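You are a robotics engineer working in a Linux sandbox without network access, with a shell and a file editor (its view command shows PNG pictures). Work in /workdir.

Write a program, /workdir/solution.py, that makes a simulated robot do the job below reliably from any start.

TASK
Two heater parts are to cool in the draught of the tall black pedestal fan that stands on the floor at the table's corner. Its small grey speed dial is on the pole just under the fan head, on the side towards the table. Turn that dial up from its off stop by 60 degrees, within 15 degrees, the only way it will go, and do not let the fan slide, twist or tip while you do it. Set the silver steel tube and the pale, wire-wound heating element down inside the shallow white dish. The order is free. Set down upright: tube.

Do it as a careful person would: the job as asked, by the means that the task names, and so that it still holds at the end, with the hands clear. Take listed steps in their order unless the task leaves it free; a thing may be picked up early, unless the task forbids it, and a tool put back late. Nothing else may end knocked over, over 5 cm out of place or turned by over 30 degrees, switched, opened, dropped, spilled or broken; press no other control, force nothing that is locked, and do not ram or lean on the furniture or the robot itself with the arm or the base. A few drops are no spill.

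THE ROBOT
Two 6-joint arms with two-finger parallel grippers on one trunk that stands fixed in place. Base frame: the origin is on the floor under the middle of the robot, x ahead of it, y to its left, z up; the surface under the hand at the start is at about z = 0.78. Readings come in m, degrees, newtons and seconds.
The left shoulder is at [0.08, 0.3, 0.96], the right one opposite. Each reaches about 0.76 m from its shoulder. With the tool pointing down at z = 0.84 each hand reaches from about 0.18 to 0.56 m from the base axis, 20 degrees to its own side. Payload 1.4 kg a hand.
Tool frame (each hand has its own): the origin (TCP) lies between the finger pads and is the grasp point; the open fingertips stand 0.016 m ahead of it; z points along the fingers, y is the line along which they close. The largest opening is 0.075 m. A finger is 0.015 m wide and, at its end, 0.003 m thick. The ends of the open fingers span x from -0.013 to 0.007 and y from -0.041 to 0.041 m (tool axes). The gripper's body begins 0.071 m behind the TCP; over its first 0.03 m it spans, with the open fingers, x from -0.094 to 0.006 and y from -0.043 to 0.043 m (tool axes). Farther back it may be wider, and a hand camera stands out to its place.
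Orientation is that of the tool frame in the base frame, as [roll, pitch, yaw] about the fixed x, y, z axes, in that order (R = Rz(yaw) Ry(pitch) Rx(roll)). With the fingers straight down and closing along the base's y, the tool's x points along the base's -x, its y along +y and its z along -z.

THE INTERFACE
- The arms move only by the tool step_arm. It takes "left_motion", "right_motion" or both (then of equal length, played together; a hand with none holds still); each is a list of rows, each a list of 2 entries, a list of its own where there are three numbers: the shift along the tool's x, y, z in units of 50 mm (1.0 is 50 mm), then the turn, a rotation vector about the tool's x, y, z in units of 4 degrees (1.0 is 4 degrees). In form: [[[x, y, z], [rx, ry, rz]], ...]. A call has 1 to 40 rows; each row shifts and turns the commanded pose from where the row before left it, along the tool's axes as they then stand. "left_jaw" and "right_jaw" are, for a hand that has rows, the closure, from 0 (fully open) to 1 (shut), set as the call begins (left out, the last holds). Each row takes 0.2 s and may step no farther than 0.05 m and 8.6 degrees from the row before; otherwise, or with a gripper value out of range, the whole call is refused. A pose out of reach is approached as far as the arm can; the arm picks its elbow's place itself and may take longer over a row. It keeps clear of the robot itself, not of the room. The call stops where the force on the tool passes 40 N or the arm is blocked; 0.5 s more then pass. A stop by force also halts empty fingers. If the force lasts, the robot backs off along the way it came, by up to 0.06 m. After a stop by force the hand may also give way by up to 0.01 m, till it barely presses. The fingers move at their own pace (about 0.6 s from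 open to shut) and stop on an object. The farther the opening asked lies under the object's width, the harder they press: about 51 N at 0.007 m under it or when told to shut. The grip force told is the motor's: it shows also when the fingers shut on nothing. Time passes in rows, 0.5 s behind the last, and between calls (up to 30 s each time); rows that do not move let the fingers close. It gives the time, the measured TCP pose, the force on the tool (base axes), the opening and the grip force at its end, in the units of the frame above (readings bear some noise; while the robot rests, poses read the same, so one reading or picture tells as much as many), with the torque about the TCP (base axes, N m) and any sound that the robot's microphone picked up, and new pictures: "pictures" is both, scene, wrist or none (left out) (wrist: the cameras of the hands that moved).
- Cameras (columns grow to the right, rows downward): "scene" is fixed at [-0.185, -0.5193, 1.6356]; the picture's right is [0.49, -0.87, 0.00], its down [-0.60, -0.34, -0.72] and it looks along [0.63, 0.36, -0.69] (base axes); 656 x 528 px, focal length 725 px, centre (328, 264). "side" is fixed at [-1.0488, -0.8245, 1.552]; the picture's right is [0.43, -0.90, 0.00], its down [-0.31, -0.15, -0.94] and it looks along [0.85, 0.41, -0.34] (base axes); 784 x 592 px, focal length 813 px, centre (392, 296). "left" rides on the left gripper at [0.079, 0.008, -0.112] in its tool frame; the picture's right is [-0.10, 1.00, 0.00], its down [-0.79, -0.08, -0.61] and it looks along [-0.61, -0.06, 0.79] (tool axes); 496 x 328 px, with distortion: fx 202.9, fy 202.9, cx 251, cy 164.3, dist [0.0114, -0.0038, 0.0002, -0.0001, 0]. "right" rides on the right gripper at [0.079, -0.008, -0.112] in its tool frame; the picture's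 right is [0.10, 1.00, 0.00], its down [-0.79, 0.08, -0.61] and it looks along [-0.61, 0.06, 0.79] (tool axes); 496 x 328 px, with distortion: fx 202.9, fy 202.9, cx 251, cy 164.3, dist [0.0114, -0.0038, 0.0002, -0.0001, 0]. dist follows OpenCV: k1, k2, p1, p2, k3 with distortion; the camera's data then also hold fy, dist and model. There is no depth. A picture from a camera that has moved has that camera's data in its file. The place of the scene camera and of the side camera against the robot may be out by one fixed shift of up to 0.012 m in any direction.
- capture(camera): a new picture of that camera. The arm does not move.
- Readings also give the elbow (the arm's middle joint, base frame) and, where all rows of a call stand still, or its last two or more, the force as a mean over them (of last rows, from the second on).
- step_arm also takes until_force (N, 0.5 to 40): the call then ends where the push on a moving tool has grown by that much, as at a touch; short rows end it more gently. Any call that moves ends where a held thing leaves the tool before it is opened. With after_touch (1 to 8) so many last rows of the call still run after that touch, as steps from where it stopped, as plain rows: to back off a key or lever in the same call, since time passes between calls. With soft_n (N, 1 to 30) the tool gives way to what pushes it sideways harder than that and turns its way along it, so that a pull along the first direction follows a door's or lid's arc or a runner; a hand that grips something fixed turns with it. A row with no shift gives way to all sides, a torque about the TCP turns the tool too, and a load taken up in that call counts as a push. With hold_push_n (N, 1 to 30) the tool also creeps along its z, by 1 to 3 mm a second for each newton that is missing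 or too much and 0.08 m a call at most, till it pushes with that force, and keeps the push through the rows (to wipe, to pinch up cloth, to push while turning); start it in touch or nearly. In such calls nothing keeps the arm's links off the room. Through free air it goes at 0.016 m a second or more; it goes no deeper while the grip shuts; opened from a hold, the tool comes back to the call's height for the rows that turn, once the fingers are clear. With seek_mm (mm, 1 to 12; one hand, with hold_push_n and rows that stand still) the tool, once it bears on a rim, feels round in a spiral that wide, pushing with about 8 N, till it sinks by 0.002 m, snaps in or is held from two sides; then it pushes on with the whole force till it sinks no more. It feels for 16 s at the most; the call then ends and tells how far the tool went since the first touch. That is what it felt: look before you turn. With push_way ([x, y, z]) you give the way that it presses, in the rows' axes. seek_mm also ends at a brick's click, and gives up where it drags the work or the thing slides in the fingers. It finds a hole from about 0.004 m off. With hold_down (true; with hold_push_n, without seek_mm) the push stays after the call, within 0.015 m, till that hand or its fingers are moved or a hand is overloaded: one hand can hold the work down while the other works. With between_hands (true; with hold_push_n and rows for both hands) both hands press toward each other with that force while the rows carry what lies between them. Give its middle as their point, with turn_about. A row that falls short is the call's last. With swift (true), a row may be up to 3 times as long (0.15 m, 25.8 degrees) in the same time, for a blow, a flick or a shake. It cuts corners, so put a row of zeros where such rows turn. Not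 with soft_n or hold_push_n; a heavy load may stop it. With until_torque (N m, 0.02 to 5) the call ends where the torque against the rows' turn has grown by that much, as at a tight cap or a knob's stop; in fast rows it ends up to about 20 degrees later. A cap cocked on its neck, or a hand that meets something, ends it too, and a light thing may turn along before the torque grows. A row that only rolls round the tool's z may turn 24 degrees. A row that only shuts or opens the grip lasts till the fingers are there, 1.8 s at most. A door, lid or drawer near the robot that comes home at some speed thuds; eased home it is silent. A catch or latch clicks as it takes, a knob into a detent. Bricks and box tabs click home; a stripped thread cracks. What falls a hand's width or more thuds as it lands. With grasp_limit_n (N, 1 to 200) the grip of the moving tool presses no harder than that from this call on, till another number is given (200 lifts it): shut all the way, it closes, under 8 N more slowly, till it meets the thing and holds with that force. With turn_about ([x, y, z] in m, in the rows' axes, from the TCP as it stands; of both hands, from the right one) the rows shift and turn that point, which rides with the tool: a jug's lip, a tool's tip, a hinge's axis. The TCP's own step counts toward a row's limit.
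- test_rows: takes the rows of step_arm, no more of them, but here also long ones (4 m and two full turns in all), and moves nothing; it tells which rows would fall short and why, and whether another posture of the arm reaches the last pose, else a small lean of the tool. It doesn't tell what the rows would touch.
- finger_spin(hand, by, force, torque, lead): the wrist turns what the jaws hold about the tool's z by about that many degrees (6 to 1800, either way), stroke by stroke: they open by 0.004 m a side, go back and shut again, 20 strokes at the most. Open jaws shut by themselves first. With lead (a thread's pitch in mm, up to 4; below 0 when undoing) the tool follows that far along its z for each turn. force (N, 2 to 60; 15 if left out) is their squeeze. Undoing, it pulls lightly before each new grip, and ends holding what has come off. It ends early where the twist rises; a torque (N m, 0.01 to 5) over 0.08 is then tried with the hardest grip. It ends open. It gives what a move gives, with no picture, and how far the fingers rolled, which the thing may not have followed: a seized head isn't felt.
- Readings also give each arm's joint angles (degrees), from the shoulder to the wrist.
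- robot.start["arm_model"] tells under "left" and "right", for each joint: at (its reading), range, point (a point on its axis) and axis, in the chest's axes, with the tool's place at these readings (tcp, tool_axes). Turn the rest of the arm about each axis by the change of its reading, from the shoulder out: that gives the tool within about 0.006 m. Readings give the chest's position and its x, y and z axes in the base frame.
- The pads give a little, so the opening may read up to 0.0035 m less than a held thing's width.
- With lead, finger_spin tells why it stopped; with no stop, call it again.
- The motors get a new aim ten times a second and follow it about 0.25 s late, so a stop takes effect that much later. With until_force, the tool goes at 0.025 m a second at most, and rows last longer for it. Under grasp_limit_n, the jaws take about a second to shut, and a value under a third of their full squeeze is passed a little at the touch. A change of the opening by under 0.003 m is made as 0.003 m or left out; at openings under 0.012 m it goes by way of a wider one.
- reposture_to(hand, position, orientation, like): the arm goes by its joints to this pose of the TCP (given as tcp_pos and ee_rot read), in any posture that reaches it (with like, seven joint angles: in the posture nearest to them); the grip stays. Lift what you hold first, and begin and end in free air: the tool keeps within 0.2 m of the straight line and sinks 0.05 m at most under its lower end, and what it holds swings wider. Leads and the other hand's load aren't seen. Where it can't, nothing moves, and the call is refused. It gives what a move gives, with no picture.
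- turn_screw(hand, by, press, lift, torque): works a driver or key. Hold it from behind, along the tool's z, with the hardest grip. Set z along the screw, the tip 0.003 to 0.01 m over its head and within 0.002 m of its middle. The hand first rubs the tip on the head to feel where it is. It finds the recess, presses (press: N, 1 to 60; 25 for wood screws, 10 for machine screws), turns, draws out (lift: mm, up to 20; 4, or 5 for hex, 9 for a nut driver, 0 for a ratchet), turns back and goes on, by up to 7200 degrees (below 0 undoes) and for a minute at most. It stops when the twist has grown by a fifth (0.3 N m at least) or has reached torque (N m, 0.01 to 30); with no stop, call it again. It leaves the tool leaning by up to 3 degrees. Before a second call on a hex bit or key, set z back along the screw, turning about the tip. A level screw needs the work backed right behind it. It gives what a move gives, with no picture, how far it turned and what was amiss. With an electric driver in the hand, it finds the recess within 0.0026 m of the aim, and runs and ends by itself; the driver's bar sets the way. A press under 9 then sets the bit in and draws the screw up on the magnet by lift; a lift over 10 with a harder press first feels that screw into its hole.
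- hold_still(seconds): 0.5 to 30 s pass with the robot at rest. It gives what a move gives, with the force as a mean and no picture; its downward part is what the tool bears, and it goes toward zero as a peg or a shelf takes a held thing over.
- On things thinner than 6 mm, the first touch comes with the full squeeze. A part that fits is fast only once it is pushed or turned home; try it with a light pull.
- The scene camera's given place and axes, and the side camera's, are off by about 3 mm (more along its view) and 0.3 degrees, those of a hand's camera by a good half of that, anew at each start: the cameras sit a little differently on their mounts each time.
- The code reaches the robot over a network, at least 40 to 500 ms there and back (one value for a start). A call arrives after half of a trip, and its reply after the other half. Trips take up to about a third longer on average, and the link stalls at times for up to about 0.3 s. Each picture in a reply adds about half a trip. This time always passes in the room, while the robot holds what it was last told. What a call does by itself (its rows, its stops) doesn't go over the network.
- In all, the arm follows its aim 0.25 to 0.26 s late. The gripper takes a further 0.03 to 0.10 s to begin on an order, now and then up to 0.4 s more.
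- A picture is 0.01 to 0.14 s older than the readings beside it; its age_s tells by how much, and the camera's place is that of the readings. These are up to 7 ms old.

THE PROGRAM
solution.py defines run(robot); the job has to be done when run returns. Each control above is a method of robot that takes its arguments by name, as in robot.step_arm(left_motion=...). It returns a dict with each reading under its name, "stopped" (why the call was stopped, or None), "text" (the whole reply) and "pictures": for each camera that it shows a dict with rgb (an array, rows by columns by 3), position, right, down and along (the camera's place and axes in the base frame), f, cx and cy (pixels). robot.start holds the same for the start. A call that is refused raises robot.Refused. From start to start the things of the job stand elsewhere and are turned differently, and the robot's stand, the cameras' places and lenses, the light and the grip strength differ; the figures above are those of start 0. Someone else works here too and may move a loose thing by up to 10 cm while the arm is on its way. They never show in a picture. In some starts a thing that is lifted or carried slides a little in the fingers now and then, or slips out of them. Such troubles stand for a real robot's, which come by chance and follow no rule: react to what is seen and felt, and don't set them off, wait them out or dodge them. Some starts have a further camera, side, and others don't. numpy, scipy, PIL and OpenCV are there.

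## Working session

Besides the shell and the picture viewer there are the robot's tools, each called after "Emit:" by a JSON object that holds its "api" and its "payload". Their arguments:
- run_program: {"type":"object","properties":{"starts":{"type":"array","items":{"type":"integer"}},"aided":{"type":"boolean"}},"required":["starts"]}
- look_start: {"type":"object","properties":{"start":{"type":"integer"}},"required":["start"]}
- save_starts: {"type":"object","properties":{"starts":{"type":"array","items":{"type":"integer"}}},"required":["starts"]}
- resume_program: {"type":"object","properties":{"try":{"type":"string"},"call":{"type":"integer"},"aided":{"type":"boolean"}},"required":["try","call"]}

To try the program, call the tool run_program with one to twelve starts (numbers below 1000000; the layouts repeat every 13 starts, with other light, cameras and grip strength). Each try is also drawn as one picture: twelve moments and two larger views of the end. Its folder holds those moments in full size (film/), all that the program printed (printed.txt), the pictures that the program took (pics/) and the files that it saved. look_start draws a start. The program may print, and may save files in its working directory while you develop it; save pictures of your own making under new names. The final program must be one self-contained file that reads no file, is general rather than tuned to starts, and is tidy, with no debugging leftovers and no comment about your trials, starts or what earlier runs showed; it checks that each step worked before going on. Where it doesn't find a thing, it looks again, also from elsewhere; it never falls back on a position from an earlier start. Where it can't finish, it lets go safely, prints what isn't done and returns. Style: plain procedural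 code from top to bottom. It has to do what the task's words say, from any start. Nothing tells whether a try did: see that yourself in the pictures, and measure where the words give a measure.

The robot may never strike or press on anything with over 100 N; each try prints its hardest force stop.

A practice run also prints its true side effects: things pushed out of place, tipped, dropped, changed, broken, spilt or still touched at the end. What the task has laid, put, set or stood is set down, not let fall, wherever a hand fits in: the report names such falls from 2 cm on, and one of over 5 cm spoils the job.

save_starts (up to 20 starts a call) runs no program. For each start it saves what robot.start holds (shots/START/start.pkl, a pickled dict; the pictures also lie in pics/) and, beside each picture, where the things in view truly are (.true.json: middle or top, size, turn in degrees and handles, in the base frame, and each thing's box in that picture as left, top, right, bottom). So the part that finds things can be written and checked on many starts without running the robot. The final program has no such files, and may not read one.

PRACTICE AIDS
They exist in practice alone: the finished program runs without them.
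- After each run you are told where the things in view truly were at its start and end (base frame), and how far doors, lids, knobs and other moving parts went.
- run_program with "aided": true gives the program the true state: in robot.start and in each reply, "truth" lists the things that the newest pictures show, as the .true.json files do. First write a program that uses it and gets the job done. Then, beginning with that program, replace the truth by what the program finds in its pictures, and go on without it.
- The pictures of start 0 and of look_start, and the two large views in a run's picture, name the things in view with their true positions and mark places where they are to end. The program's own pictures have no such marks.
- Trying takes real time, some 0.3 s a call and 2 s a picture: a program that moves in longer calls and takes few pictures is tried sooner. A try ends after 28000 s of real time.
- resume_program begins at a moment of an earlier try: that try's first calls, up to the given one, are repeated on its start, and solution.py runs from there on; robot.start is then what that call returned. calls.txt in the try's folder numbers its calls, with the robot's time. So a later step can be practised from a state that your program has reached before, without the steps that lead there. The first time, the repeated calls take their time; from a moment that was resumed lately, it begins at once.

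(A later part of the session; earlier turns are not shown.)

```bash
cd /workdir; cat runs/011_start3/debug.txt | cut -c1-220; cat runs/011_start3/printed.txt
```

```text
tally {}
find bench [ 0.251 -0.201  0.248  0.78   0.01  -0.005] 87 [158. 200.] [65, 46, 61, 87, 84]
tally {'bench': [156.0, 197.0]}
find fan [  0.599   0.205 -60.162  -0.      0.02   -0.022] 228 [387. 498.] [214, 228, 228, 149, 186, 203, 169]
tally {'bench': [126.0, 161.0], 'fan': [377.0, 500.0]}
LOOK 0 call 0 t 0.0 seen ['be', 'fa'] 
tally {}
find bench [ 0.007 -0.196  0.655  0.78  -0.004  0.006] 44 [112. 188.] [31, 44, 35, 43, 32]
tally {'bench': [122.0, 193.0]}
find fan [  0.597   0.203 -59.802   0.      0.03    0.009] 260 [457. 619.] [246, 260, 223, 191, 216, 237, 185]
tally {'bench': [99.0, 159.0], 'fan': [470.0, 617.0]}
find dish [ 0.571 -0.311 52.111  0.78  -0.013  0.001] 114 [203. 295.] [114, 114, 113, 111]
tally {'bench': [98.0, 152.0], 'fan': [467.0, 617.0], 'dish': [202.0, 294.0]}
find element [ 0.507 -0.251 51.182  0.78  -0.013  0.002] 22 [ 98. 250.] [22, 15, 20, 10]
find tube [  0.412  -0.37  -73.174   0.78   -0.005   0.008] 71 [117. 147.] [70, 69, 70, 71]
tally {'bench': [97.0, 152.0], 'fan': [464.0, 617.0], 'dish': [200.0, 284.0], 'tube': [114.0, 150.0]}
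LOOK 1 call 2 t 16.8 seen ['be', 'fa', 'di', 'tu']  di [1, 3, 0] tu [1, 3, 0]
tally {'bench': [31.0, 42.0], 'fan': [140.0, 178.0], 'dish': [85.0, 101.0], 'tube': [40.0, 63.0]}
find element [ 0.314 -0.288 25.677  0.78  -0.014  0.002] 77 [118. 136.] [77, 77, 22, 21]
tally {'bench': [31.0, 42.0], 'fan': [138.0, 178.0], 'dish': [85.0, 101.0], 'tube': [40.0, 63.0], 'element': [118.0, 136.0]}
LOOK 2 call 5 t 51.5 seen ['be', 'fa', 'di', 'tu', 'el']  di [0, 3, 0] el [1, 2, 1] tu [1, 3, 0]
tally {'bench': [32.0, 42.0], 'fan': [134.0, 167.0], 'dish': [73.0, 95.0], 'tube': [48.0, 60.0], 'element': [104.0, 123.0]}
LOOK 3 call 7 t 59.2 seen ['be', 'fa', 'di', 'tu', 'el']  di [0, 3, 0] el [1, 2, 1] tu [0, 2, 1]
plan [('element', 'dish'), ('tube', 'dish')] 0.41 0.6 [[-0.07, 0.13, -0.08, -0.15, 0.28, -0.89], [0.54, 0.18, 0.71, 0.68, -0.55, -0.97]]
plan [('tube', 'dish'), ('element', 'dish')] 0.5 0.53 [[0.53, 0.21, -0.05, 0.68, -0.56, -0.31], [-0.11, 0.01, -0.26, -0.21, 0.33, -0.89]]
tally {'bench': [10.0, 15.0], 'fan': [7.0, 8.0], 'dish': [33.0, 41.0], 'tube': [46.0, 72.0], 'element': [80.0, 96.0]}
LOOK 4 call 9 t 72.2 seen ['di', 'tu', 'el']  di [1, 2, 0] el [0, 1, 0] tu [1, 2, 1]
take 0.035 True t 72.2 None F [4.0, 1.6, -0.2] w 0.056 0.0  off [-1.3  2.3 69.1] 1.3
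tally {'bench': [6.0, 12.0], 'fan': [5.0, 5.0], 'dish': [20.0, 33.0], 'tube': [57.0, 88.0], 'element': [5.0, 97.0]}
find element [ 0.332 -0.383 27.66   0.78  -0.014  0.003] 48 [ 79. 104.] [48, 47, 47, 5]
tally {'bench': [6.0, 12.0], 'fan': [5.0, 5.0], 'dish': [20.0, 34.0], 'tube': [56.0, 86.0], 'element': [79.0, 104.0]}
LOOK 5 call 12 t 77.3 seen ['di', 'tu', 'el']  di [1, 3, 0] el [1, 1, 0] tu [1, 2, 1]
take 0 True t 77.3 None F [-1.4, -0.8, 1.0] w 0.056 0.0  off [-20.6  93.4  36.1] 2.5
tally {'bench': [40.0, 53.0], 'fan': [142.0, 190.0], 'dish': [102.0, 135.0], 'tube': [10.0, 15.0], 'element': [31.0, 32.0]}
LOOK 6 call 15 t 87.3 seen ['be', 'fa', 'di', 'el']  di [1, 3, 0] el [1, 2, 0] tu [1, 3, 1]
plan [('element', 'dish'), ('tube', 'dish')] 0.88 0.85 [[0.4, -0.38, 0.2, 0.37, -0.0, -0.5], [0.32, 0.06, 0.62, -0.6, -0.16, -0.79]]
plan [('tube', 'dish'), ('element', 'dish')] 0.62 0.55 [[0.77, 0.04, 0.7, 0.7, 0.58, -0.89], [0.2, 0.41, -0.27, -0.49, -0.01, -0.5]]
plan [('element', 'bench'), ('element', 'dish'), ('tube', 'dish')] 0.9 0.86 [[0.41, -0.46, -0.11, 0.37, -0.97, -0.13], [0.35, 0.15, -0.19, 0.35, 0.02, -0.29], [0.72, -0.05, -0.03, -0.61, -0.45, -0.43]]
plan [('element', 'bench'), ('tube', 'dish'), ('element', 'dish')] 2.08 0.99 [[-0.36, -0.73, 0.97, -0.06, 1.0, -0.52], [0.58, 0.17, 0.72, 0.74, 0.63, -0.8], [0.23, -0.22, -0.87, -0.52, -0.0, 0.64]]
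plan [('tube', 'bench'), ('element', 'dish'), ('tube', 'dish')] 0.5 0.68 [[0.25, 0.18, 0.41, 0.37, -0.43, -0.36], [0.33, 0.36, 0.07, 0.36, -0.0, -0.5], [0.72, -0.14, 0.61, -0.58, 0.23, -0.63]]
plan [('tube', 'bench'), ('tube', 'dish'), ('element', 'dish')] 0.89 0.71 [[0.32, 0.24, 0.56, 0.28, -0.22, -0.92], [0.31, 0.05, 0.94, -0.69, -0.55, 0.8], [0.31, -0.09, 0.28, 0.56, 0.01, -0.46]]
lost t 116.3 stopped in row 17 (right hand): the force on the tool passed its limit at 40 N (the readings are from after the stop); the commanded pose is now the measured one F [-1.5, 1.9, -0.4] w 0.056 0.0 
tally {'bench': [38.0, 49.0], 'fan': [131.0, 170.0], 'dish': [85.0, 117.0], 'tube': [3.0, 4.0], 'element': [6.0, 6.0]}
LOOK 7 call 18 t 120.4 seen ['be', 'fa', 'di']  di [1, 3, 0] el [1, 2, 0] tu [1, 3, 1]
plan [('element', 'dish'), ('tube', 'dish')] 0.88 0.82 [[0.36, -0.5, -0.23, 0.4, -0.0, -0.5], [0.36, 0.16, 0.68, -0.57, 0.15, -0.81]]
plan [('tube', 'dish'), ('element', 'dish')] 0.86 0.65 [[0.31, 0.13, 0.58, -0.7, -0.59, -0.8], [0.25, -0.33, 0.43, 0.53, -0.01, -0.36]]
lost t 132.7 stopped in row 13 (right hand): the force on the tool passed its limit at 45 N (the readings are from after the stop); the commanded pose is now the measured one F [-4.1, 2.4, -1.2] w 0.056 0.0 
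tally {'bench': [35.0, 44.0], 'fan': [132.0, 167.0], 'dish': [78.0, 107.0], 'tube': [0.0, 0.0], 'element': [0.0, 0.0]}
LOOK 8 call 21 t 136.2 seen ['be', 'fa', 'di']  di [0, 3, 0] el [1, 2, 0] tu [1, 3, 1]
plan [('element', 'dish'), ('tube', 'dish')] 0.88 0.84 [[0.39, -0.43, -0.32, 0.4, 0.0, -0.5], [0.37, -0.09, 0.71, -0.59, -0.16, -0.79]]
plan [('tube', 'dish'), ('element', 'dish')] 0.62 0.53 [[0.33, -0.08, 0.46, 0.69, 0.57, -0.73], [0.21, 0.53, -0.33, -0.52, 0.0, -0.5]]
lost t 147.6 stopped in row 13 (right hand): the force on the tool passed its limit at 40 N (the readings are from after the stop); the commanded pose is now the measured one F [-3.5, 0.2, -1.8] w 0.056 0.1 
tally {'bench': [39.0, 48.0], 'fan': [133.0, 167.0], 'dish': [99.0, 130.0], 'tube': [0.0, 0.0], 'element': [0.0, 0.0]}
LOOK 9 call 24 t 151.3 seen ['be', 'fa', 'di']  di [0, 3, 0] el [1, 2, 0] tu [1, 3, 1]
plan [('element', 'dish'), ('tube', 'dish')] 0.88 0.84 [[0.39, -0.4, 0.43, 0.41, -0.0, -0.5], [0.38, 0.07, 0.69, -0.56, 0.23, -0.75]]
plan [('tube', 'dish'), ('element', 'dish')] 0.65 0.54 [[0.73, 0.38, -0.04, 0.7, 0.54, -0.36], [0.23, 0.49, -0.19, -0.52, -0.01, -0.5]]
lost t 163.1 stopped in row 16 (right hand): the force on the tool passed its limit at 62 N (the readings are from after the stop); the commanded pose is now the measured one F [-5.9, 2.9, -4.7] w 0.056 0.1 
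lost t 166.9 None F [-8.5, -3.1, -1.1] w 0.056 0.1 
tally {'bench': [35.0, 44.0], 'fan': [133.0, 167.0], 'dish': [101.0, 132.0], 'tube': [24.0, 43.0], 'element': [12.0, 16.0]}
find tube [  0.418  -0.366 -14.19    0.78   -0.027   0.007] 7 [23. 53.] [5, 4, 7, 1]
LOOK 10 call 28 t 169.8 seen ['be', 'fa', 'di', 'tu', 'el']  di [0, 3, 0] el [2, 3, 0] tu [1, 2, 1]
plan [('element', 'dish'), ('tube', 'dish')] 0.9 0.87 [[0.43, -0.34, 0.3, 0.4, 0.0, -0.5], [0.42, -0.06, -0.04, -0.56, 0.09, -0.11]]
plan [('tube', 'dish'), ('element', 'dish')] 0.55 0.56 [[0.65, 0.4, 0.7, 0.7, -0.58, 0.79], [-0.1, 0.08, 0.39, -0.18, 0.29, -0.89]]
lost t 183.4 None F [12.0, -3.0, 6.8] w 0.0631 0.1 
lost t 190.9 None F [-1.8, -0.3, 4.0] w 0.0628 0.1 
tally {'bench': [21.0, 28.0], 'fan': [136.0, 173.0], 'dish': [24.0, 163.0], 'tube': [18.0, 97.0], 'element': [63.0, 67.0]}
find dish [ 0.593 -0.314 57.128  0.78  -0.02  -0.014] 33 [ 88. 151.] [32, 33, 33, 30]
tally {'bench': [21.0, 28.0], 'fan': [136.0, 173.0], 'tube': [15.0, 78.0], 'element': [63.0, 67.0], 'dish': [116.0, 153.0]}
find tube [   0.213   -0.345 -114.432    0.78    -0.027    0.009] 1 [17. 54.] [0, -1, 1, 1]
tally {'bench': [21.0, 28.0], 'fan': [135.0, 173.0], 'element': [63.0, 67.0], 'dish': [116.0, 153.0]}
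LOOK 11 call 32 t 194.2 seen ['be', 'fa', 'el', 'di']  di [1, 3, 0] el [2, 2, 0]
tally {'bench': [60.0, 73.0], 'fan': [176.0, 220.0], 'element': [69.0, 78.0], 'dish': [175.0, 200.0]}
find tube [  0.213  -0.514 121.347   0.78   -0.029   0.006] 2 [15. 44.] [0, 2, 1, 1]
LOOK 12 call 35 t 205.8 seen ['be', 'fa', 'el', 'di']  di [1, 3, 0] el [1, 2, 0]
lost t 210.1 stopped in row 4 (right hand): the arm was blocked (forearm on something outside); the commanded pose is now the measured one F [3.6, -0.4, 0.5] w 0.0631 0.1 
tally {'bench': [41.0, 49.0], 'fan': [137.0, 177.0], 'element': [67.0, 73.0], 'dish': [165.0, 190.0]}
find tube [  0.65   -0.246 -13.3     0.784  -0.03    0.008] 2 [4. 4.] [0, 2, 0, 0]
LOOK 13 call 38 t 213.3 seen ['be', 'fa', 'el', 'di']  di [1, 3, 0] el [2, 2, 0]
lost t 217.9 stopped in row 7 (right hand): the arm was blocked; the commanded pose is now the measured one F [-0.2, 1.0, -0.3] w 0.0631 0.0 
tally {'bench': [23.0, 33.0], 'fan': [141.0, 180.0], 'element': [65.0, 73.0], 'dish': [94.0, 104.0]}
find tube [   0.196   -0.4   -170.066    0.78    -0.033    0.008] 9 [22. 42.] [9, 1, 0, 0]
LOOK 14 call 41 t 224.0 seen ['be', 'fa', 'el', 'di']  el [2, 2, 0]
tally {'bench': [33.0, 47.0], 'fan': [134.0, 173.0], 'element': [69.0, 77.0], 'dish': [161.0, 181.0]}
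find tube [  0.351  -0.529 167.611   0.78   -0.034   0.008] 9 [24. 46.] [4, 8, 3, 9]
LOOK 15 call 43 t 233.2 seen ['be', 'fa', 'el', 'di']  di [1, 3, 0] el [2, 2, 0]
tally {'bench': [30.0, 37.0], 'fan': [157.0, 198.0], 'element': [122.0, 136.0], 'dish': [94.0, 104.0]}
find tube [   0.397   -0.548 -147.864    0.78    -0.037    0.008] 12 [26. 47.] [11, -4, 12, 10]
tally {'bench': [30.0, 37.0], 'fan': [157.0, 198.0], 'element': [123.0, 136.0], 'dish': [94.0, 104.0], 'tube': [25.0, 46.0]}
LOOK 16 call 45 t 243.0 seen ['be', 'fa', 'el', 'di', 'tu']  di [1, 3, 0] el [2, 1, 0] tu [-52, -152, 29]
tally {'bench': [42.0, 51.0], 'fan': [141.0, 182.0], 'element': [34.0, 36.0], 'dish': [136.0, 154.0], 'tube': [7.0, 23.0]}
find tube [  0.503  -0.387 -13.422   0.78   -0.039   0.007] 4 [24. 64.] [-1, -3, -1, 4]
LOOK 17 call 47 t 251.9 seen ['be', 'fa', 'el', 'di']  di [1, 2, 0] el [2, 2, 0] tu [-50, -152, 29]
plan [('element', 'dish'), ('tube', 'dish')] 0.39 0.59 [[0.25, 0.17, 0.44, -0.4, 0.0, -0.5], [0.45, -0.05, 0.86, 0.6, 0.33, -0.93]]
plan [('tube', 'dish'), ('element', 'dish')] 0.67 0.62 [[0.61, -0.05, 0.91, 0.66, 0.53, 0.99], [0.24, 0.33, -0.16, -0.55, 0.0, -0.38]]
tally {'bench': [15.0, 20.0], 'fan': [13.0, 15.0], 'element': [78.0, 106.0], 'dish': [19.0, 32.0], 'tube': [11.0, 25.0]}
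LOOK 18 call 49 t 265.8 seen ['be', 'fa', 'el', 'di']  di [0, 2, 0] el [1, 1, 0] tu [-50, -153, 29]
take 0.035 True t 265.8 None F [2.4, -0.5, -0.2] w 0.056 0.1  off [-13.1  -2.4  65.3] 0.4
tally {'bench': [12.0, 14.0], 'fan': [9.0, 12.0], 'element': [77.0, 106.0], 'dish': [10.0, 16.0], 'tube': [6.0, 22.0]}
LOOK 19 call 51 t 269.4 seen ['be', 'el']  di [1, 2, 0] el [2, 1, 0] tu [-50, -153, 29]
take 0 True t 269.4 None F [-0.7, 0.3, 1.4] w 0.056 0.1  off [-4.4 -1.6 35.6] 0.2
shut t 275.4 None F [-0.7, 0.4, 1.6] w 0.0306 22.3  off [-0.6  0.3 -0.1] 0.3
lifted t 277.5 None F [0.3, 0.4, -2.6] w 0.0306 22.2  off [-2.1  0.3 47.3] 0.5
grip 31 31 [65. 98.] [65. 98.] [-0.5  1.4  0.6  1.9 -0.2  0.4]
tally {'bench': [32.0, 41.0], 'fan': [155.0, 194.0], 'dish': [109.0, 131.0], 'tube': [8.0, 25.0]}
LOOK 20 call 55 t 278.4 seen ['be', 'fa', 'di']  di [1, 3, 0] el [2, -1, 1] tu [-51, -154, 29]
spot 0.5036152597387686 [[0.23, 0.15, 0.4, -0.38, 0.0, -0.3], [0.45, -0.05, 0.86, 0.6, 0.44, 0.99]]
put [0.048, 0.014] t 278.4 None F [0.2, 0.1, -1.8] w 0.0306 22.0  off [-248.1  -43.8   43. ] 24.8
grip 41 40 [ 78. 110.] [ 76. 109.] [-0.6  1.2  0.5  1.8 -0.2  0.4]
tally {'bench': [30.0, 42.0], 'fan': [145.0, 184.0], 'dish': [141.0, 159.0], 'tube': [2.0, 13.0]}
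LOOK 21 call 57 t 286.4 seen ['be', 'fa', 'di']  di [1, 3, 0] el [0, 1, 1] tu [-52, -154, 29]
put [0.014] t 286.4 None F [-1.1, 0.6, 0.5] w 0.0306 22.1  off [-0.5 -3.1 49. ] 0.2
grip 46 47 [ 82. 107.] [ 83. 108.] [-0.2  1.2  0.6  1.3  0.2  0.3]
tally {'bench': [24.0, 38.0], 'fan': [136.0, 173.0], 'dish': [136.0, 156.0], 'tube': [3.0, 28.0]}
LOOK 22 call 59 t 291.8 seen ['be', 'fa', 'di']  di [1, 3, 0] el [0, 3, 0] tu [-51, -154, 29]
put [] t 291.8 None F [0.4, -0.9, 1.5] w 0.0306 21.7  off [-0.9 -2.1 14. ] 0.5
down t 296.1 None F [-4.3, -0.7, 2.9] w 0.0306 22.2  off [ 0.5 -0.6  1.6] 0.2
open t 298.2 None F [-1.4, 0.1, 0.0] w 0.0485 0.1  off [ 0.5 -1.7  2. ] 0.3
tally {'bench': [21.0, 28.0], 'fan': [135.0, 173.0], 'element': [114.0, 136.0], 'dish': [170.0, 187.0], 'tube': [12.0, 72.0]}
find tube [  0.213  -0.345 -68.934   0.78   -0.039   0.01 ] 3 [17. 49.] [0, 3, 2, 0]
tally {'bench': [21.0, 28.0], 'fan': [135.0, 173.0], 'element': [114.0, 136.0], 'dish': [170.0, 187.0]}
LOOK 23 call 65 t 308.0 seen ['be', 'fa', 'el', 'di']  di [1, 3, 0] el [1, 2, 1]
tally {'bench': [26.0, 36.0], 'fan': [136.0, 173.0], 'element': [0.0, 0.0], 'dish': [75.0, 85.0]}
find tube [  0.41   -0.391 -59.361   0.78   -0.039   0.008] 1 [19. 59.] [1, -1, 0, -2]
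LOOK 24 call 67 t 318.6 seen ['be', 'fa', 'di']  di [1, 3, 0] el [1, 2, 1]
tally {'bench': [38.0, 49.0], 'fan': [136.0, 173.0], 'element': [44.0, 51.0], 'dish': [111.0, 129.0]}
find tube [ 0.212 -0.382 35.984  0.78  -0.042  0.007] 2 [14. 39.] [2, 1, 0, -2]
LOOK 25 call 69 t 325.1 seen ['be', 'fa', 'el', 'di']  di [1, 2, 0] el [0, 2, 1]
tally {'bench': [26.0, 35.0], 'fan': [136.0, 173.0], 'element': [84.0, 104.0], 'dish': [145.0, 165.0]}
find tube [ 0.211 -0.442 87.866  0.78  -0.044  0.008] 4 [22. 61.] [3, 4, 0, 1]
LOOK 26 call 72 t 332.7 seen ['be', 'fa', 'el', 'di']  di [1, 2, 0] el [0, 2, 1]
tally {'bench': [41.0, 56.0], 'fan': [203.0, 271.0], 'element': [60.0, 69.0], 'dish': [116.0, 130.0]}
find tube [   0.475   -0.41  -131.163    0.78    -0.041    0.008] 3 [10. 22.] [1, -1, 0, 3]
LOOK 27 call 74 t 339.6 seen ['be', 'fa', 'el', 'di']  di [1, 2, 0] el [0, 2, 1]
tally {'bench': [27.0, 34.0], 'fan': [134.0, 173.0], 'element': [60.0, 68.0], 'dish': [96.0, 104.0]}
find tube [  0.232  -0.392 116.178   0.78   -0.043   0.011] -2 [ 37. 127.] [-2, -4, -2, -3]
LOOK 28 call 76 t 346.9 seen ['be', 'fa', 'el', 'di']  di [1, 2, 0] el [0, 2, 1]
tally {'bench': [34.0, 42.0], 'fan': [135.0, 169.0], 'element': [55.0, 63.0], 'dish': [119.0, 133.0]}
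find tube [ 0.478 -0.381 16.256  0.78  -0.042  0.007] -3 [16. 58.] [-4, -4, -3, -4]
LOOK 29 call 78 t 353.3 seen ['be', 'fa', 'el', 'di']  di [0, 2, 0] el [1, 2, 1]
tally {'bench': [35.0, 43.0], 'fan': [135.0, 169.0], 'element': [64.0, 72.0], 'dish': [124.0, 137.0]}
find tube [  0.502  -0.381 -89.645   0.78   -0.042   0.009] -1 [17. 60.] [-1, -2, -2, -5]
LOOK 30 call 80 t 358.2 seen ['be', 'fa', 'el', 'di']  di [0, 2, 0] el [1, 2, 1]
lost t 376.9 None F [5.9, 16.9, -5.3] w 0.0445 0.1 
lost t 378.2 stopped in row 3 (right hand): the force on the tool passed its limit at 40 N (the readings are from after the stop); the commanded pose is now the measured one F [3.1, 3.4, -0.8] w 0.0445 0.1 
lost t 379.3 None F [1.3, 1.0, 0.2] w 0.0445 0.3 
lost t 380.7 None F [8.1, 9.0, -4.4] w 0.0445 0.1 
lost t 381.9 None F [0.1, 0.2, -1.2] w 0.0445 0.1 
lost t 383.0 None F [4.1, 5.4, -2.6] w 0.0445 0.0 
lost t 384.1 None F [7.4, 9.4, -5.0] w 0.0445 0.0 
lost t 385.2 None F [6.8, 7.2, -4.2] w 0.0445 0.1 
lost t 386.3 None F [4.6, 4.2, -2.8] w 0.0445 0.1 
lost t 387.4 None F [4.9, 5.2, -3.3] w 0.0445 0.1 
lost t 388.4 None F [4.9, 5.1, -4.2] w 0.0445 0.1 
lost t 389.5 None F [4.4, 4.8, -3.5] w 0.0445 0.0 
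lost t 390.6 None F [4.2, 5.2, -3.6] w 0.0445 0.0 
lost t 391.7 None F [4.3, 5.0, -4.4] w 0.0445 0.1 
lost t 392.8 None F [4.4, 4.3, -3.9] w 0.0445 0.0 
lost t 395.1 None F [2.8, 3.6, -0.3] w 0.0445 0.1 
lost t 398.3 None F [5.2, 7.1, -0.7] w 0.0445 0.0 
lost t 401.1 None F [3.3, 4.4, -0.2] w 0.0445 0.1 
lost t 402.6 None F [1.5, -0.5, -1.3] w 0.0445 0.0 
lost t 403.8 None F [7.8, 11.0, -1.8] w 0.0445 0.0 
lost t 405.3 None F [-1.5, -1.0, -2.6] w 0.0445 0.1 
tally {'bench': [21.0, 23.0], 'fan': [104.0, 141.0], 'element': [58.0, 67.0], 'dish': [95.0, 104.0]}
find tube [  0.212  -0.218 172.819   0.78   -0.042   0.008] 5 [12. 24.] [5, 1, 0, 3]
LOOK 31 call 106 t 406.2 seen ['be', 'fa', 'el', 'di']  el [1, 2, 1]
['the dial was not found', 'the tube is not in the dish']
```

View /workdir/runs/011_start3/film.png

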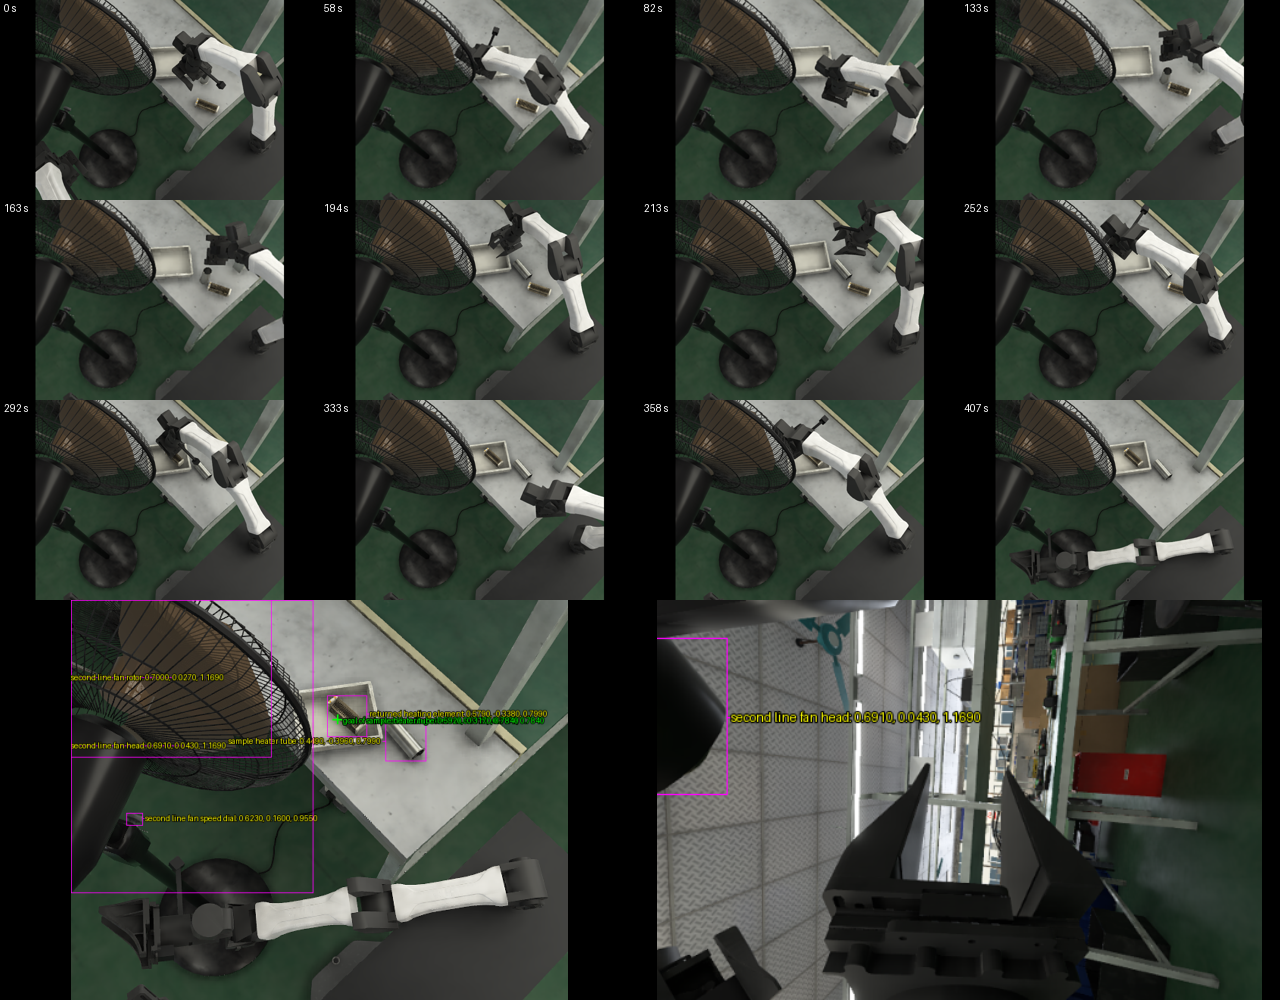

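```bash
cd /workdir; grep -v "^tally" runs/011_start20/debug.txt | cut -c1-200 | head -70; cat runs/011_start20/printed.txt
```

```text
find bench [ 0.354 -0.205 -0.127  0.78  -0.002  0.001] 133 [215. 239.] [129, 118, 107, 103, 133]
find fan [  0.704   0.202 -59.716   0.      0.021  -0.002] 188 [328. 408.] [155, 137, 157, 122, 134, 173, 188]
LOOK 0 call 0 t 0.0 seen ['be', 'fa'] 
find bench [ 0.353 -0.205 -0.073  0.78   0.003  0.003] 145 [242. 298.] [142, 143, 137, 140, 145]
find fan [  0.701   0.199 -60.204   0.      0.034  -0.006] 224 [397. 538.] [212, 203, 222, 167, 177, 224, 183]
find dish [ 0.754 -0.398 34.143  0.78   0.009  0.01 ] 121 [215. 305.] [118, 119, 121, -17]
find element [ 0.567 -0.289 65.134  0.78   0.006  0.026] 92 [153. 192.] [88, 92, 28, 28]
find tube [  0.479  -0.393 -96.313   0.78    0.037   0.004] 52 [83. 99.] [51, 51, 52, 51]
LOOK 1 call 2 t 14.9 seen ['be', 'fa', 'di', 'el', 'tu']  di [2, -2, 0] el [2, -2, 1] tu [2, -1, 0]
LOOK 2 call 4 t 50.3 seen ['be', 'fa', 'di', 'el']  di [1, -2, 0] el [1, -1, 1] tu [2, -1, 0]
plan [('element', 'dish'), ('tube', 'dish')] 1.28 0.65 [[0.69, -0.55, -0.2, -0.32, -0.06, -0.25], [0.85, 0.14, 0.11, 0.35, 0.6, -0.35]]
plan [('tube', 'dish'), ('element', 'dish')] 0.98 0.59 [[0.97, 0.7, 0.25, 0.68, 0.56, -0.5], [0.69, -0.65, 0.03, -0.27, -0.0, -0.26]]
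LOOK 3 call 6 t 64.7 seen ['di', 'tu']  di [2, -2, 0] el [2, -1, 1] tu [1, 0, 0]
take 0.035 True t 64.7 None F [1.5, -0.2, 0.4] w 0.063 0.0  off [-26.2  26.5  59.3] 1.3
LOOK 4 call 8 t 68.1 seen ['di', 'el', 'tu']  di [2, -2, 0] el [2, -1, 1] tu [1, 0, 0]
take 0 True t 68.1 None F [-3.7, 0.8, 0.9] w 0.063 0.0  off [-12.2  17.1  29.2] 2.0
shut t 74.2 None F [-3.5, -0.3, 0.0] w 0.0381 21.6  off [1.6 0.7 0.1] 0.6
lifted t 76.2 None F [0.5, 1.2, -3.8] w 0.0381 22.0  off [-3.8 -1.5 44.3] 1.1
grip 20 22 [44. 62.] [46. 66.] [ 3.   0.9 -0.4  9.  -9.3 -0.5]
LOOK 5 call 12 t 77.0 seen ['be', 'fa', 'di', 'el']  di [2, -2, 0] el [2, -1, 1] tu [-1, -1, 0]
spot 0.5729848479155573 [[0.36, -0.03, 0.97, 0.68, 0.56, -0.48], [0.69, -0.58, 0.22, -0.29, -0.0, -0.25]]
put [0.048, 0.014] t 77.0 None F [0.1, 0.1, -2.8] w 0.0381 22.1  off [-304.2  -43.4   39.6] 47.5
grip 17 18 [37. 60.] [42. 67.] [ 1.6  1.4 -0.4  7.5 -3.7 -0. ]
LOOK 6 call 14 t 85.4 seen ['be', 'fa', 'di', 'el']  di [2, -2, 0] el [2, -1, 1] tu [0, -1, 3]
put [0.014] t 85.4 None F [-9.6, 2.0, -1.0] w 0.0381 22.5  off [-0.9  1.2 44.5] 0.4
grip 21 22 [42. 60.] [43. 62.] [ 0.8  1.4 -0.3  0.8 -0.4  0.1]
LOOK 7 call 16 t 90.3 seen ['be', 'fa', 'di', 'el']  di [2, -2, 0] el [2, -1, 1] tu [-1, -1, 1]
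put [] t 90.3 None F [0.6, 0.6, 0.5] w 0.0381 21.7  off [ 0.2 -1.2 14.4] 0.4
down t 94.5 None F [-5.2, 0.7, 2.7] w 0.0381 22.2  off [0.  0.3 2.5] 0.4
open t 96.2 None F [-2.7, -1.1, 1.4] w 0.0549 0.0  off [0.1 0.2 0.9] 0.8
find tube [ 0.782 -0.354 18.282  0.783  0.051  0.002] 37 [ 76. 128.] [36, 35, 37, 35]
LOOK 8 call 22 t 106.2 seen ['be', 'fa', 'di', 'el', 'tu']  di [2, -1, 0] el [2, -1, 1] tu [2, -2, 0]
plan [('element', 'dish')] 0.6 0.6 [[0.69, -0.57, 0.29, -0.32, 0.0, -0.26]]
find element [ 0.612 -0.226 63.432  0.78   0.027  0.048] 19 [31. 38.] [8, 8, 19, 6]
LOOK 9 call 24 t 117.8 seen ['be', 'fa', 'di', 'tu', 'el']  di [1, -2, 0] el [13, 158, 0] tu [1, -1, 1]
take 0.035 True t 117.8 None F [6.4, -1.8, -1.3] w 0.0549 0.1  off [-57.5 -91.3  65.9] 3.2
find element [ 0.824 -0.426 34.114  0.783  0.05   0.03 ] 36 [ 77. 136.] [36, 36, 30, 28]
find tube [ 0.782 -0.353 72.849  0.783  0.061  0.002] 38 [ 77. 128.] [38, 38, 36, 37]
LOOK 10 call 27 t 125.8 seen ['be', 'fa', 'di', 'tu', 'el']  di [1, -1, 0] el [223, -44, 4] tu [1, 0, 1]
plan [('element', 'dish')] 57.58 3.29 [[0.99, -1.0, -0.18, 0.04, -0.51, -0.06]]
plan [('element', 'bench'), ('element', 'dish')] 46.29 3.26 [[1.0, -1.0, -0.2, -0.93, 0.97, -0.22], [0.7, -0.48, 0.14, -0.28, 0.02, -0.24]]
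fan [ 89. 111.] [  0.702   0.2   -60.014  -0.      0.081  -0.01 ] [-0.2 -0.4 -0.5 -2.   0.7  0.5 -0.  -0.   0.1  0.2 -0.3  0.2]
fan [51. 85.] [  0.702   0.2   -60.032  -0.      0.078  -0.014] [-0.2 -0.4 -0.4 -2.1  0.7  0.7 -0.  -0.1  0.1  0.2 -0.1  0.3]
fan [57. 81.] [  0.702   0.2   -60.045  -0.      0.078  -0.013] [-0.2 -0.4 -0.4 -2.1  0.7  0.8 -0.1 -0.1  0.2  0.2 -0.2  0.4]
fan [42. 69.] [  0.702   0.2   -60.046  -0.      0.078  -0.013] [-0.2 -0.4 -0.4 -2.1  0.7  0.8 -0.  -0.   0.1  0.2 -0.1  0.2]
shut t 167.5 None F [-1.2, -0.1, 1.3] w 0.0273 29.2  off [0.4 0.3 0.4] 0.1
swung t 170.7 None F [0.2, -2.0, -2.0] w 0.0273 30.0  off [-0.7  1.2  0.8] 0.7
shut t 181.3 None F [1.2, -0.8, 0.6] w 0.0276 31.1  off [-1.7  0.9  0.4] 0.3
swung t 184.6 None F [-3.2, 0.0, 0.0] w 0.0276 29.9  off [-1.8  3.1  0.9] 1.9
shut t 191.4 None F [-5.3, 1.8, 2.5] w 0.0273 29.5  off [ 0.5 -0.  -0.5] 0.5
swung t 194.6 None F [-5.5, 2.0, -1.9] w 0.0273 29.5 click off [-0.7  0.8  0.6] 0.5
fan [ 99. 142.] [  0.702   0.2   -60.041  -0.      0.077  -0.014] [-0.2 -0.4 -0.4 -2.   0.7  0.8 -0.   0.  -0.   0.2  0.2  0.1]
pointer 58 0.25574984970017783
fan [ 93. 123.] [  0.702   0.199 -60.041  -0.      0.077  -0.014] [-0.2 -0.4 -0.4 -2.   0.7  0.8  0.1  0.1 -0.   0.1 -0.1  0. ]
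pointer 61 0.6608923843298278
find element [ 0.824 -0.427 34.003  0.783  0.056  0.032] 37 [ 78. 136.] [37, 37, 30, 28]
find tube [  0.782  -0.353 113.741   0.783   0.062  -0.001] 28 [ 62. 113.] [26, 26, 26, 28]
LOOK 11 call 61 t 219.8 seen ['be', 'fa', 'di', 'tu', 'el']  di [2, -2, 0] el [224, -45, 4] tu [2, -1, 1]
plan [('element', 'dish')] 58.12 3.3 [[0.99, -1.0, -0.18, 0.04, -0.49, -0.06]]
plan [('element', 'bench'), ('element', 'dish')] 46.89 3.27 [[1.0, -1.0, 0.42, -0.62, 1.0, -0.27], [0.71, -0.31, -0.36, -0.36, 0.02, -0.28]]
['the element is not in the dish']
```

```bash
cd /workdir; for r in runs/011_start*; do echo $r; grep "find bench" $r/debug.txt | cut -c1-120; grep -c lost $r/debug.txt; done; grep -v "^tally" runs/011_start10/debug.txt | cut -c1-200 | head -60
```

```text
runs/011_start10
find bench [ 0.255 -0.202  0.043  0.78  -0.002 -0.006] 90 [156. 183.] [84, 83, 89, 90, 89]
find bench [ 0.255 -0.201  0.056  0.78  -0.001 -0.005] 118 [205. 250.] [117, 117, 113, 118, 118]
3
runs/011_start11
find bench [ 0.263 -0.306  0.089  0.78  -0.001 -0.005] 116 [186. 212.] [116, 114, 112, 112, 112]
find bench [ 0.263 -0.305  0.115  0.78  -0.001 -0.004] 139 [231. 282.] [139, 126, 135, 137, 117]
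3
runs/011_start12
find bench [ 0.398 -0.057  0.078  0.78  -0.009  0.005] 117 [196. 243.] [117, 74, 76, 77, 103]
find bench [ 0.4   -0.054  0.073  0.78  -0.009  0.006] 138 [242. 314.] [129, 106, 91, 108, 138]
0
runs/011_start13
find bench [ 0.261 -0.265 -0.091  0.78  -0.002  0.001] 104 [191. 246.] [102, 99, 104, 101, 94]
find bench [ 0.257 -0.272 -0.034  0.78  -0.002  0.003] 135 [265. 367.] [117, 135, 132, 35, 88]
0
runs/011_start14
find bench [ 0.21  -0.35  -0.101  0.78   0.003 -0.008] 89 [162. 193.] [79, 71, 80, 66, 89]
find bench [ 0.202 -0.353 -0.062  0.78   0.002 -0.004] 96 [190. 261.] [78, 90, 86, 96, 69]
0
runs/011_start2
find bench [ 0.208 -0.251 -0.278  0.78   0.    -0.006] 96 [166. 200.] [90, 89, 87, 90, 96]
find bench [ 0.206 -0.249 -0.25   0.78   0.001 -0.005] 112 [205. 277.] [112, 94, 93, 84, 112]
0
runs/011_start20
find bench [ 0.354 -0.205 -0.127  0.78  -0.002  0.001] 133 [215. 239.] [129, 118, 107, 103, 133]
find bench [ 0.353 -0.205 -0.073  0.78   0.003  0.003] 145 [242. 298.] [142, 143, 137, 140, 145]
0
runs/011_start3
find bench [ 0.251 -0.201  0.248  0.78   0.01  -0.005] 87 [158. 200.] [65, 46, 61, 87, 84]
find bench [ 0.007 -0.196  0.655  0.78  -0.004  0.006] 44 [112. 188.] [31, 44, 35, 43, 32]
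30
runs/011_start4
find bench [ 0.256 -0.308 -0.178  0.78   0.004 -0.005] 103 [167. 196.] [103, 88, 91, 78, 83]
find bench [ 0.26  -0.296 -0.015  0.78   0.002 -0.003] 117 [209. 277.] [89, 117, 116, 82, 107]
0
runs/011_start5
find bench [ 0.399 -0.066 -0.075  0.78  -0.003  0.003] 155 [260. 327.] [141, 119, 135, 139, 155]
find bench [ 0.399 -0.068 -0.041  0.78  -0.003  0.003] 170 [304. 403.] [170, 151, 124, 166, 170]
0
runs/011_start7
find bench [ 0.349 -0.2   -0.046  0.78   0.008 -0.004] 127 [210. 236.] [127, 99, 107, 124, 113]
find bench [ 0.349 -0.202 -0.023  0.78   0.007 -0.004] 139 [234. 290.] [109, 108, 127, 104, 139]
2
runs/011_start8
find bench [ 0.299 -0.207  0.026  0.78  -0.003  0.   ] 123 [196. 227.] [123, 118, 111, 123, 115]
find bench [ 0.302 -0.205  0.     0.78  -0.005  0.003] 143 [240. 289.] [108, 105, 28, 143, 71]
0
find bench [ 0.255 -0.202  0.043  0.78  -0.002 -0.006] 90 [156. 183.] [84, 83, 89, 90, 89]
find fan [  0.602   0.203 -59.841  -0.     -0.011  -0.004] 243 [403. 507.] [232, 207, 243, 130, 231, 215, 129]
LOOK 0 call 0 t 0.0 seen ['be', 'fa'] 
find bench [ 0.255 -0.201  0.056  0.78  -0.001 -0.005] 118 [205. 250.] [117, 117, 113, 118, 118]
find fan [  0.604   0.203 -59.952   0.      0.006   0.001] 292 [495. 636.] [261, 292, 277, 160, 240, 208, 166]
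find dish [ 0.553 -0.426  7.743  0.78   0.014 -0.006] 101 [185. 274.] [101, 99, 100, 99]
find element [ 0.348 -0.253 81.936  0.78  -0.001  0.004] 123 [202. 261.] [123, 123, 12, 14]
find tube [  0.514  -0.268 120.608   0.78   -0.004   0.007] 58 [113. 172.] [58, 56, 57, 54]
LOOK 1 call 2 t 15.9 seen ['be', 'fa', 'di', 'el', 'tu']  di [0, 0, 0] el [0, 0, 1] tu [-1, 0, 0]
LOOK 2 call 4 t 51.1 seen ['be', 'fa', 'di', 'el', 'tu']  di [0, -1, 0] el [0, -1, 1] tu [0, 0, 0]
plan [('element', 'dish'), ('tube', 'dish')] 0.16 0.42 [[0.58, 0.2, -0.39, -0.32, -0.01, -0.26], [0.52, -0.09, -0.81, 0.59, 0.44, 0.81]]
plan [('tube', 'dish'), ('element', 'dish')] 0.47 0.6 [[0.54, 0.04, -0.57, -0.69, -0.57, 0.3], [0.55, -0.17, -0.16, 0.48, 0.0, -0.46]]
find element [ 0.328 -0.344 81.917  0.78  -0.018 -0.016] 16 [28. 40.] [-4, -1, -6, 16]
LOOK 3 call 6 t 65.4 seen ['be', 'fa', 'el']  di [0, -1, 0] el [0, -3, 1] tu [-1, 0, 0]
take 0.035 True t 65.4 None F [3.2, -0.2, -0.1] w 0.056 0.2  off [14.5 64.4 61.7] 1.4
LOOK 4 call 9 t 73.1 seen ['be', 'fa', 'di', 'tu', 'el']  di [0, -1, 0] el [0, -1, 0] tu [0, 0, 0]
plan [('element', 'dish'), ('tube', 'dish')] 0.21 0.47 [[0.27, -0.02, -0.43, -0.28, -0.01, -0.25], [0.64, 0.17, -0.3, 0.65, 0.48, 0.26]]
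plan [('tube', 'dish'), ('element', 'dish')] 0.59 0.61 [[0.5, 0.11, -0.71, 0.7, 0.58, 0.49], [0.3, 0.39, -0.04, -0.55, 0.0, -0.38]]
LOOK 5 call 11 t 84.3 seen ['be', 'di', 'tu', 'el']  di [0, -1, 0] el [0, -2, 1] tu [0, 0, 0]
take 0.035 True t 84.3 None F [-0.5, 0.4, 1.4] w 0.056 0.0  off [  3.9 -12.   70.2] 1.1
LOOK 6 call 13 t 87.8 seen ['be', 'di', 'el']  di [0, 0, 0] el [0, -2, 0] tu [-1, 0, 0]
take 0 True t 87.8 None F [-0.3, 0.3, 1.4] w 0.056 0.0  off [-1.5 -6.4 34.4] 0.5
shut t 93.9 None F [-0.5, -0.4, 1.7] w 0.0304 22.8  off [-0.6  0.4 -0.4] 0.1
lifted t 96.0 None F [1.0, -0.1, -2.9] w 0.0304 22.4  off [-0.9  0.2 47.7] 0.3
grip 19 23 [42. 72.] [51. 85.] [-3.6  0.8 -0.4  4.1 -2.4  0. ]
LOOK 7 call 17 t 96.9 seen ['be', 'fa', 'di', 'tu']  di [0, -1, 0] el [1, -2, 0] tu [-1, 0, 0]
spot 0.37427754635659044 [[0.24, -0.04, -0.24, -0.29, -0.01, -0.25], [0.64, 0.1, -0.32, 0.63, 0.48, 0.3]]
put [0.048, 0.014] t 96.9 None F [0.4, -0.2, -1.8] w 0.0304 22.3  off [-206.    84.6   44.2] 119.9
grip 33 35 [ 65. 101.] [ 65. 101.] [-0.4  0.4 -0.1  1.5  0.6  0. ]
LOOK 8 call 19 t 105.7 seen ['be', 'fa', 'di', 'tu']  di [0, 0, 0] el [-2, -1, 1] tu [-1, 0, 0]
put [0.014] t 105.7 None F [-4.3, 0.8, -0.2] w 0.0304 22.7  off [-1.2  2.6 47.5] 0.6
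grip 34 34 [ 65. 103.] [ 65. 103.] [-0.5  0.2  0.   0.6 -0.7 -0. ]
LOOK 9 call 21 t 110.7 seen ['be', 'fa', 'di', 'tu']  di [-1, 0, 0] el [-3, 0, 0] tu [-1, 0, 0]
put [] t 110.7 None F [-1.1, 0.5, 1.0] w 0.0304 22.4  off [ 0.9 -0.2 14.5] 0.3
down t 115.0 None F [0.9, 0.9, 2.6] w 0.0304 22.7  off [-0.8 -0.1  2.3] 0.2
open t 116.7 None F [-3.4, 1.7, 0.3] w 0.0486 0.1  off [-1.2  0.1 -1.5] 0.3
LOOK 10 call 27 t 126.8 seen ['be', 'fa', 'di', 'tu', 'el']  di [-1, -1, 0] el [-1, 0, 0] tu [-1, 0, 0]
plan [('tube', 'dish')] 0.04 0.27 [[0.68, 0.08, -0.34, 0.64, 0.49, 0.3]]
find tube [  0.516  -0.269 -35.192   0.781  -0.06    0.018] 18 [40. 72.] [11, 18, 7, 18]
LOOK 11 call 29 t 134.8 seen ['be', 'fa', 'tu']  di [-1, 0, 0] el [-1, 0, 0] tu [-1, 0, 0]
take 0.035 True t 134.8 None F [-0.5, -1.7, 2.3] w 0.0633 0.0  off [-11.9 -27.   66.4] 1.0
find tube [   0.515   -0.27  -178.225    0.781   -0.071    0.018] 24 [47. 74.] [24, 22, 6, 5]
LOOK 12 call 31 t 139.7 seen ['be', 'fa', 'di', 'tu']  di [-1, 0, 0] el [-1, 0, 0] tu [-1, -1, 0]
take 0 True t 139.7 None F [-0.8, -0.8, 0.9] w 0.0633 0.0  off [ -8.  -10.3  31.9] 0.3
shut t 146.7 None F [-2.5, -0.3, 1.1] w 0.0367 24.7  off [-1.4  0.1 -2.3] 0.4
lifted t 148.9 None F [0.5, 0.1, -2.5] w 0.0364 23.8  off [-1.7 -0.2 45. ] 0.6
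grip 4 7 [25. 61.] [32. 67.] [-8.7  0.3 -0.1  1.   1.8 -0. ]
LOOK 13 call 35 t 149.9 seen ['be', 'fa', 'di']  di [-1, 0, 0] el [-1, 0, 0] tu [0, -2, 30]
spot 0.2719988021946357 [[0.65, -0.0, -0.48, 0.64, 0.49, 0.29]]
put [0.048, 0.014] t 149.9 None F [0.0, -0.4, -2.3] w 0.0364 24.2  off [-78.4 124.3  43.3] 57.1
grip 3 7 [24. 55.] [34. 67.] [ 6.4  1.9 -0.1 10.1  0.2  0.1]
LOOK 14 call 37 t 156.9 seen ['be', 'fa', 'di', 'el']  di [-1, 0, 0] el [-1, 0, 0] tu [-2, -4, 31]
put [0.014] t 156.9 None F [-2.1, 1.0, 0.8] w 0.0364 23.8  off [ 1.2  2.2 52.6] 0.6
lost t 163.3 None F [-4.6, 0.7, 7.1] w 0.0364 24.1 
grip 4 6 [24. 54.] [26. 55.] [-2.2  1.5 -0.2  0.6  4.4  0.1]
LOOK 15 call 40 t 164.1 seen ['be', 'fa', 'di', 'el']  di [-1, 0, 0] el [-1, 0, 0] tu [-4, -2, 28]
put [] t 164.1 None F [-4.0, 1.6, 6.1] w 0.0364 23.9  off [ 9.7 -1.2 29.7] 3.2
down t 168.9 None F [-3.2, 0.7, 10.9] w 0.0364 24.1  off [15.2 -1.8 29.5] 5.0
lost t 171.4 None F [-2.5, 0.3, 14.2] w 0.0364 23.7 
down t 171.4 None F [-2.5, 0.3, 14.2] w 0.0364 23.7  off [16.1 -2.1 27.6] 5.5
```

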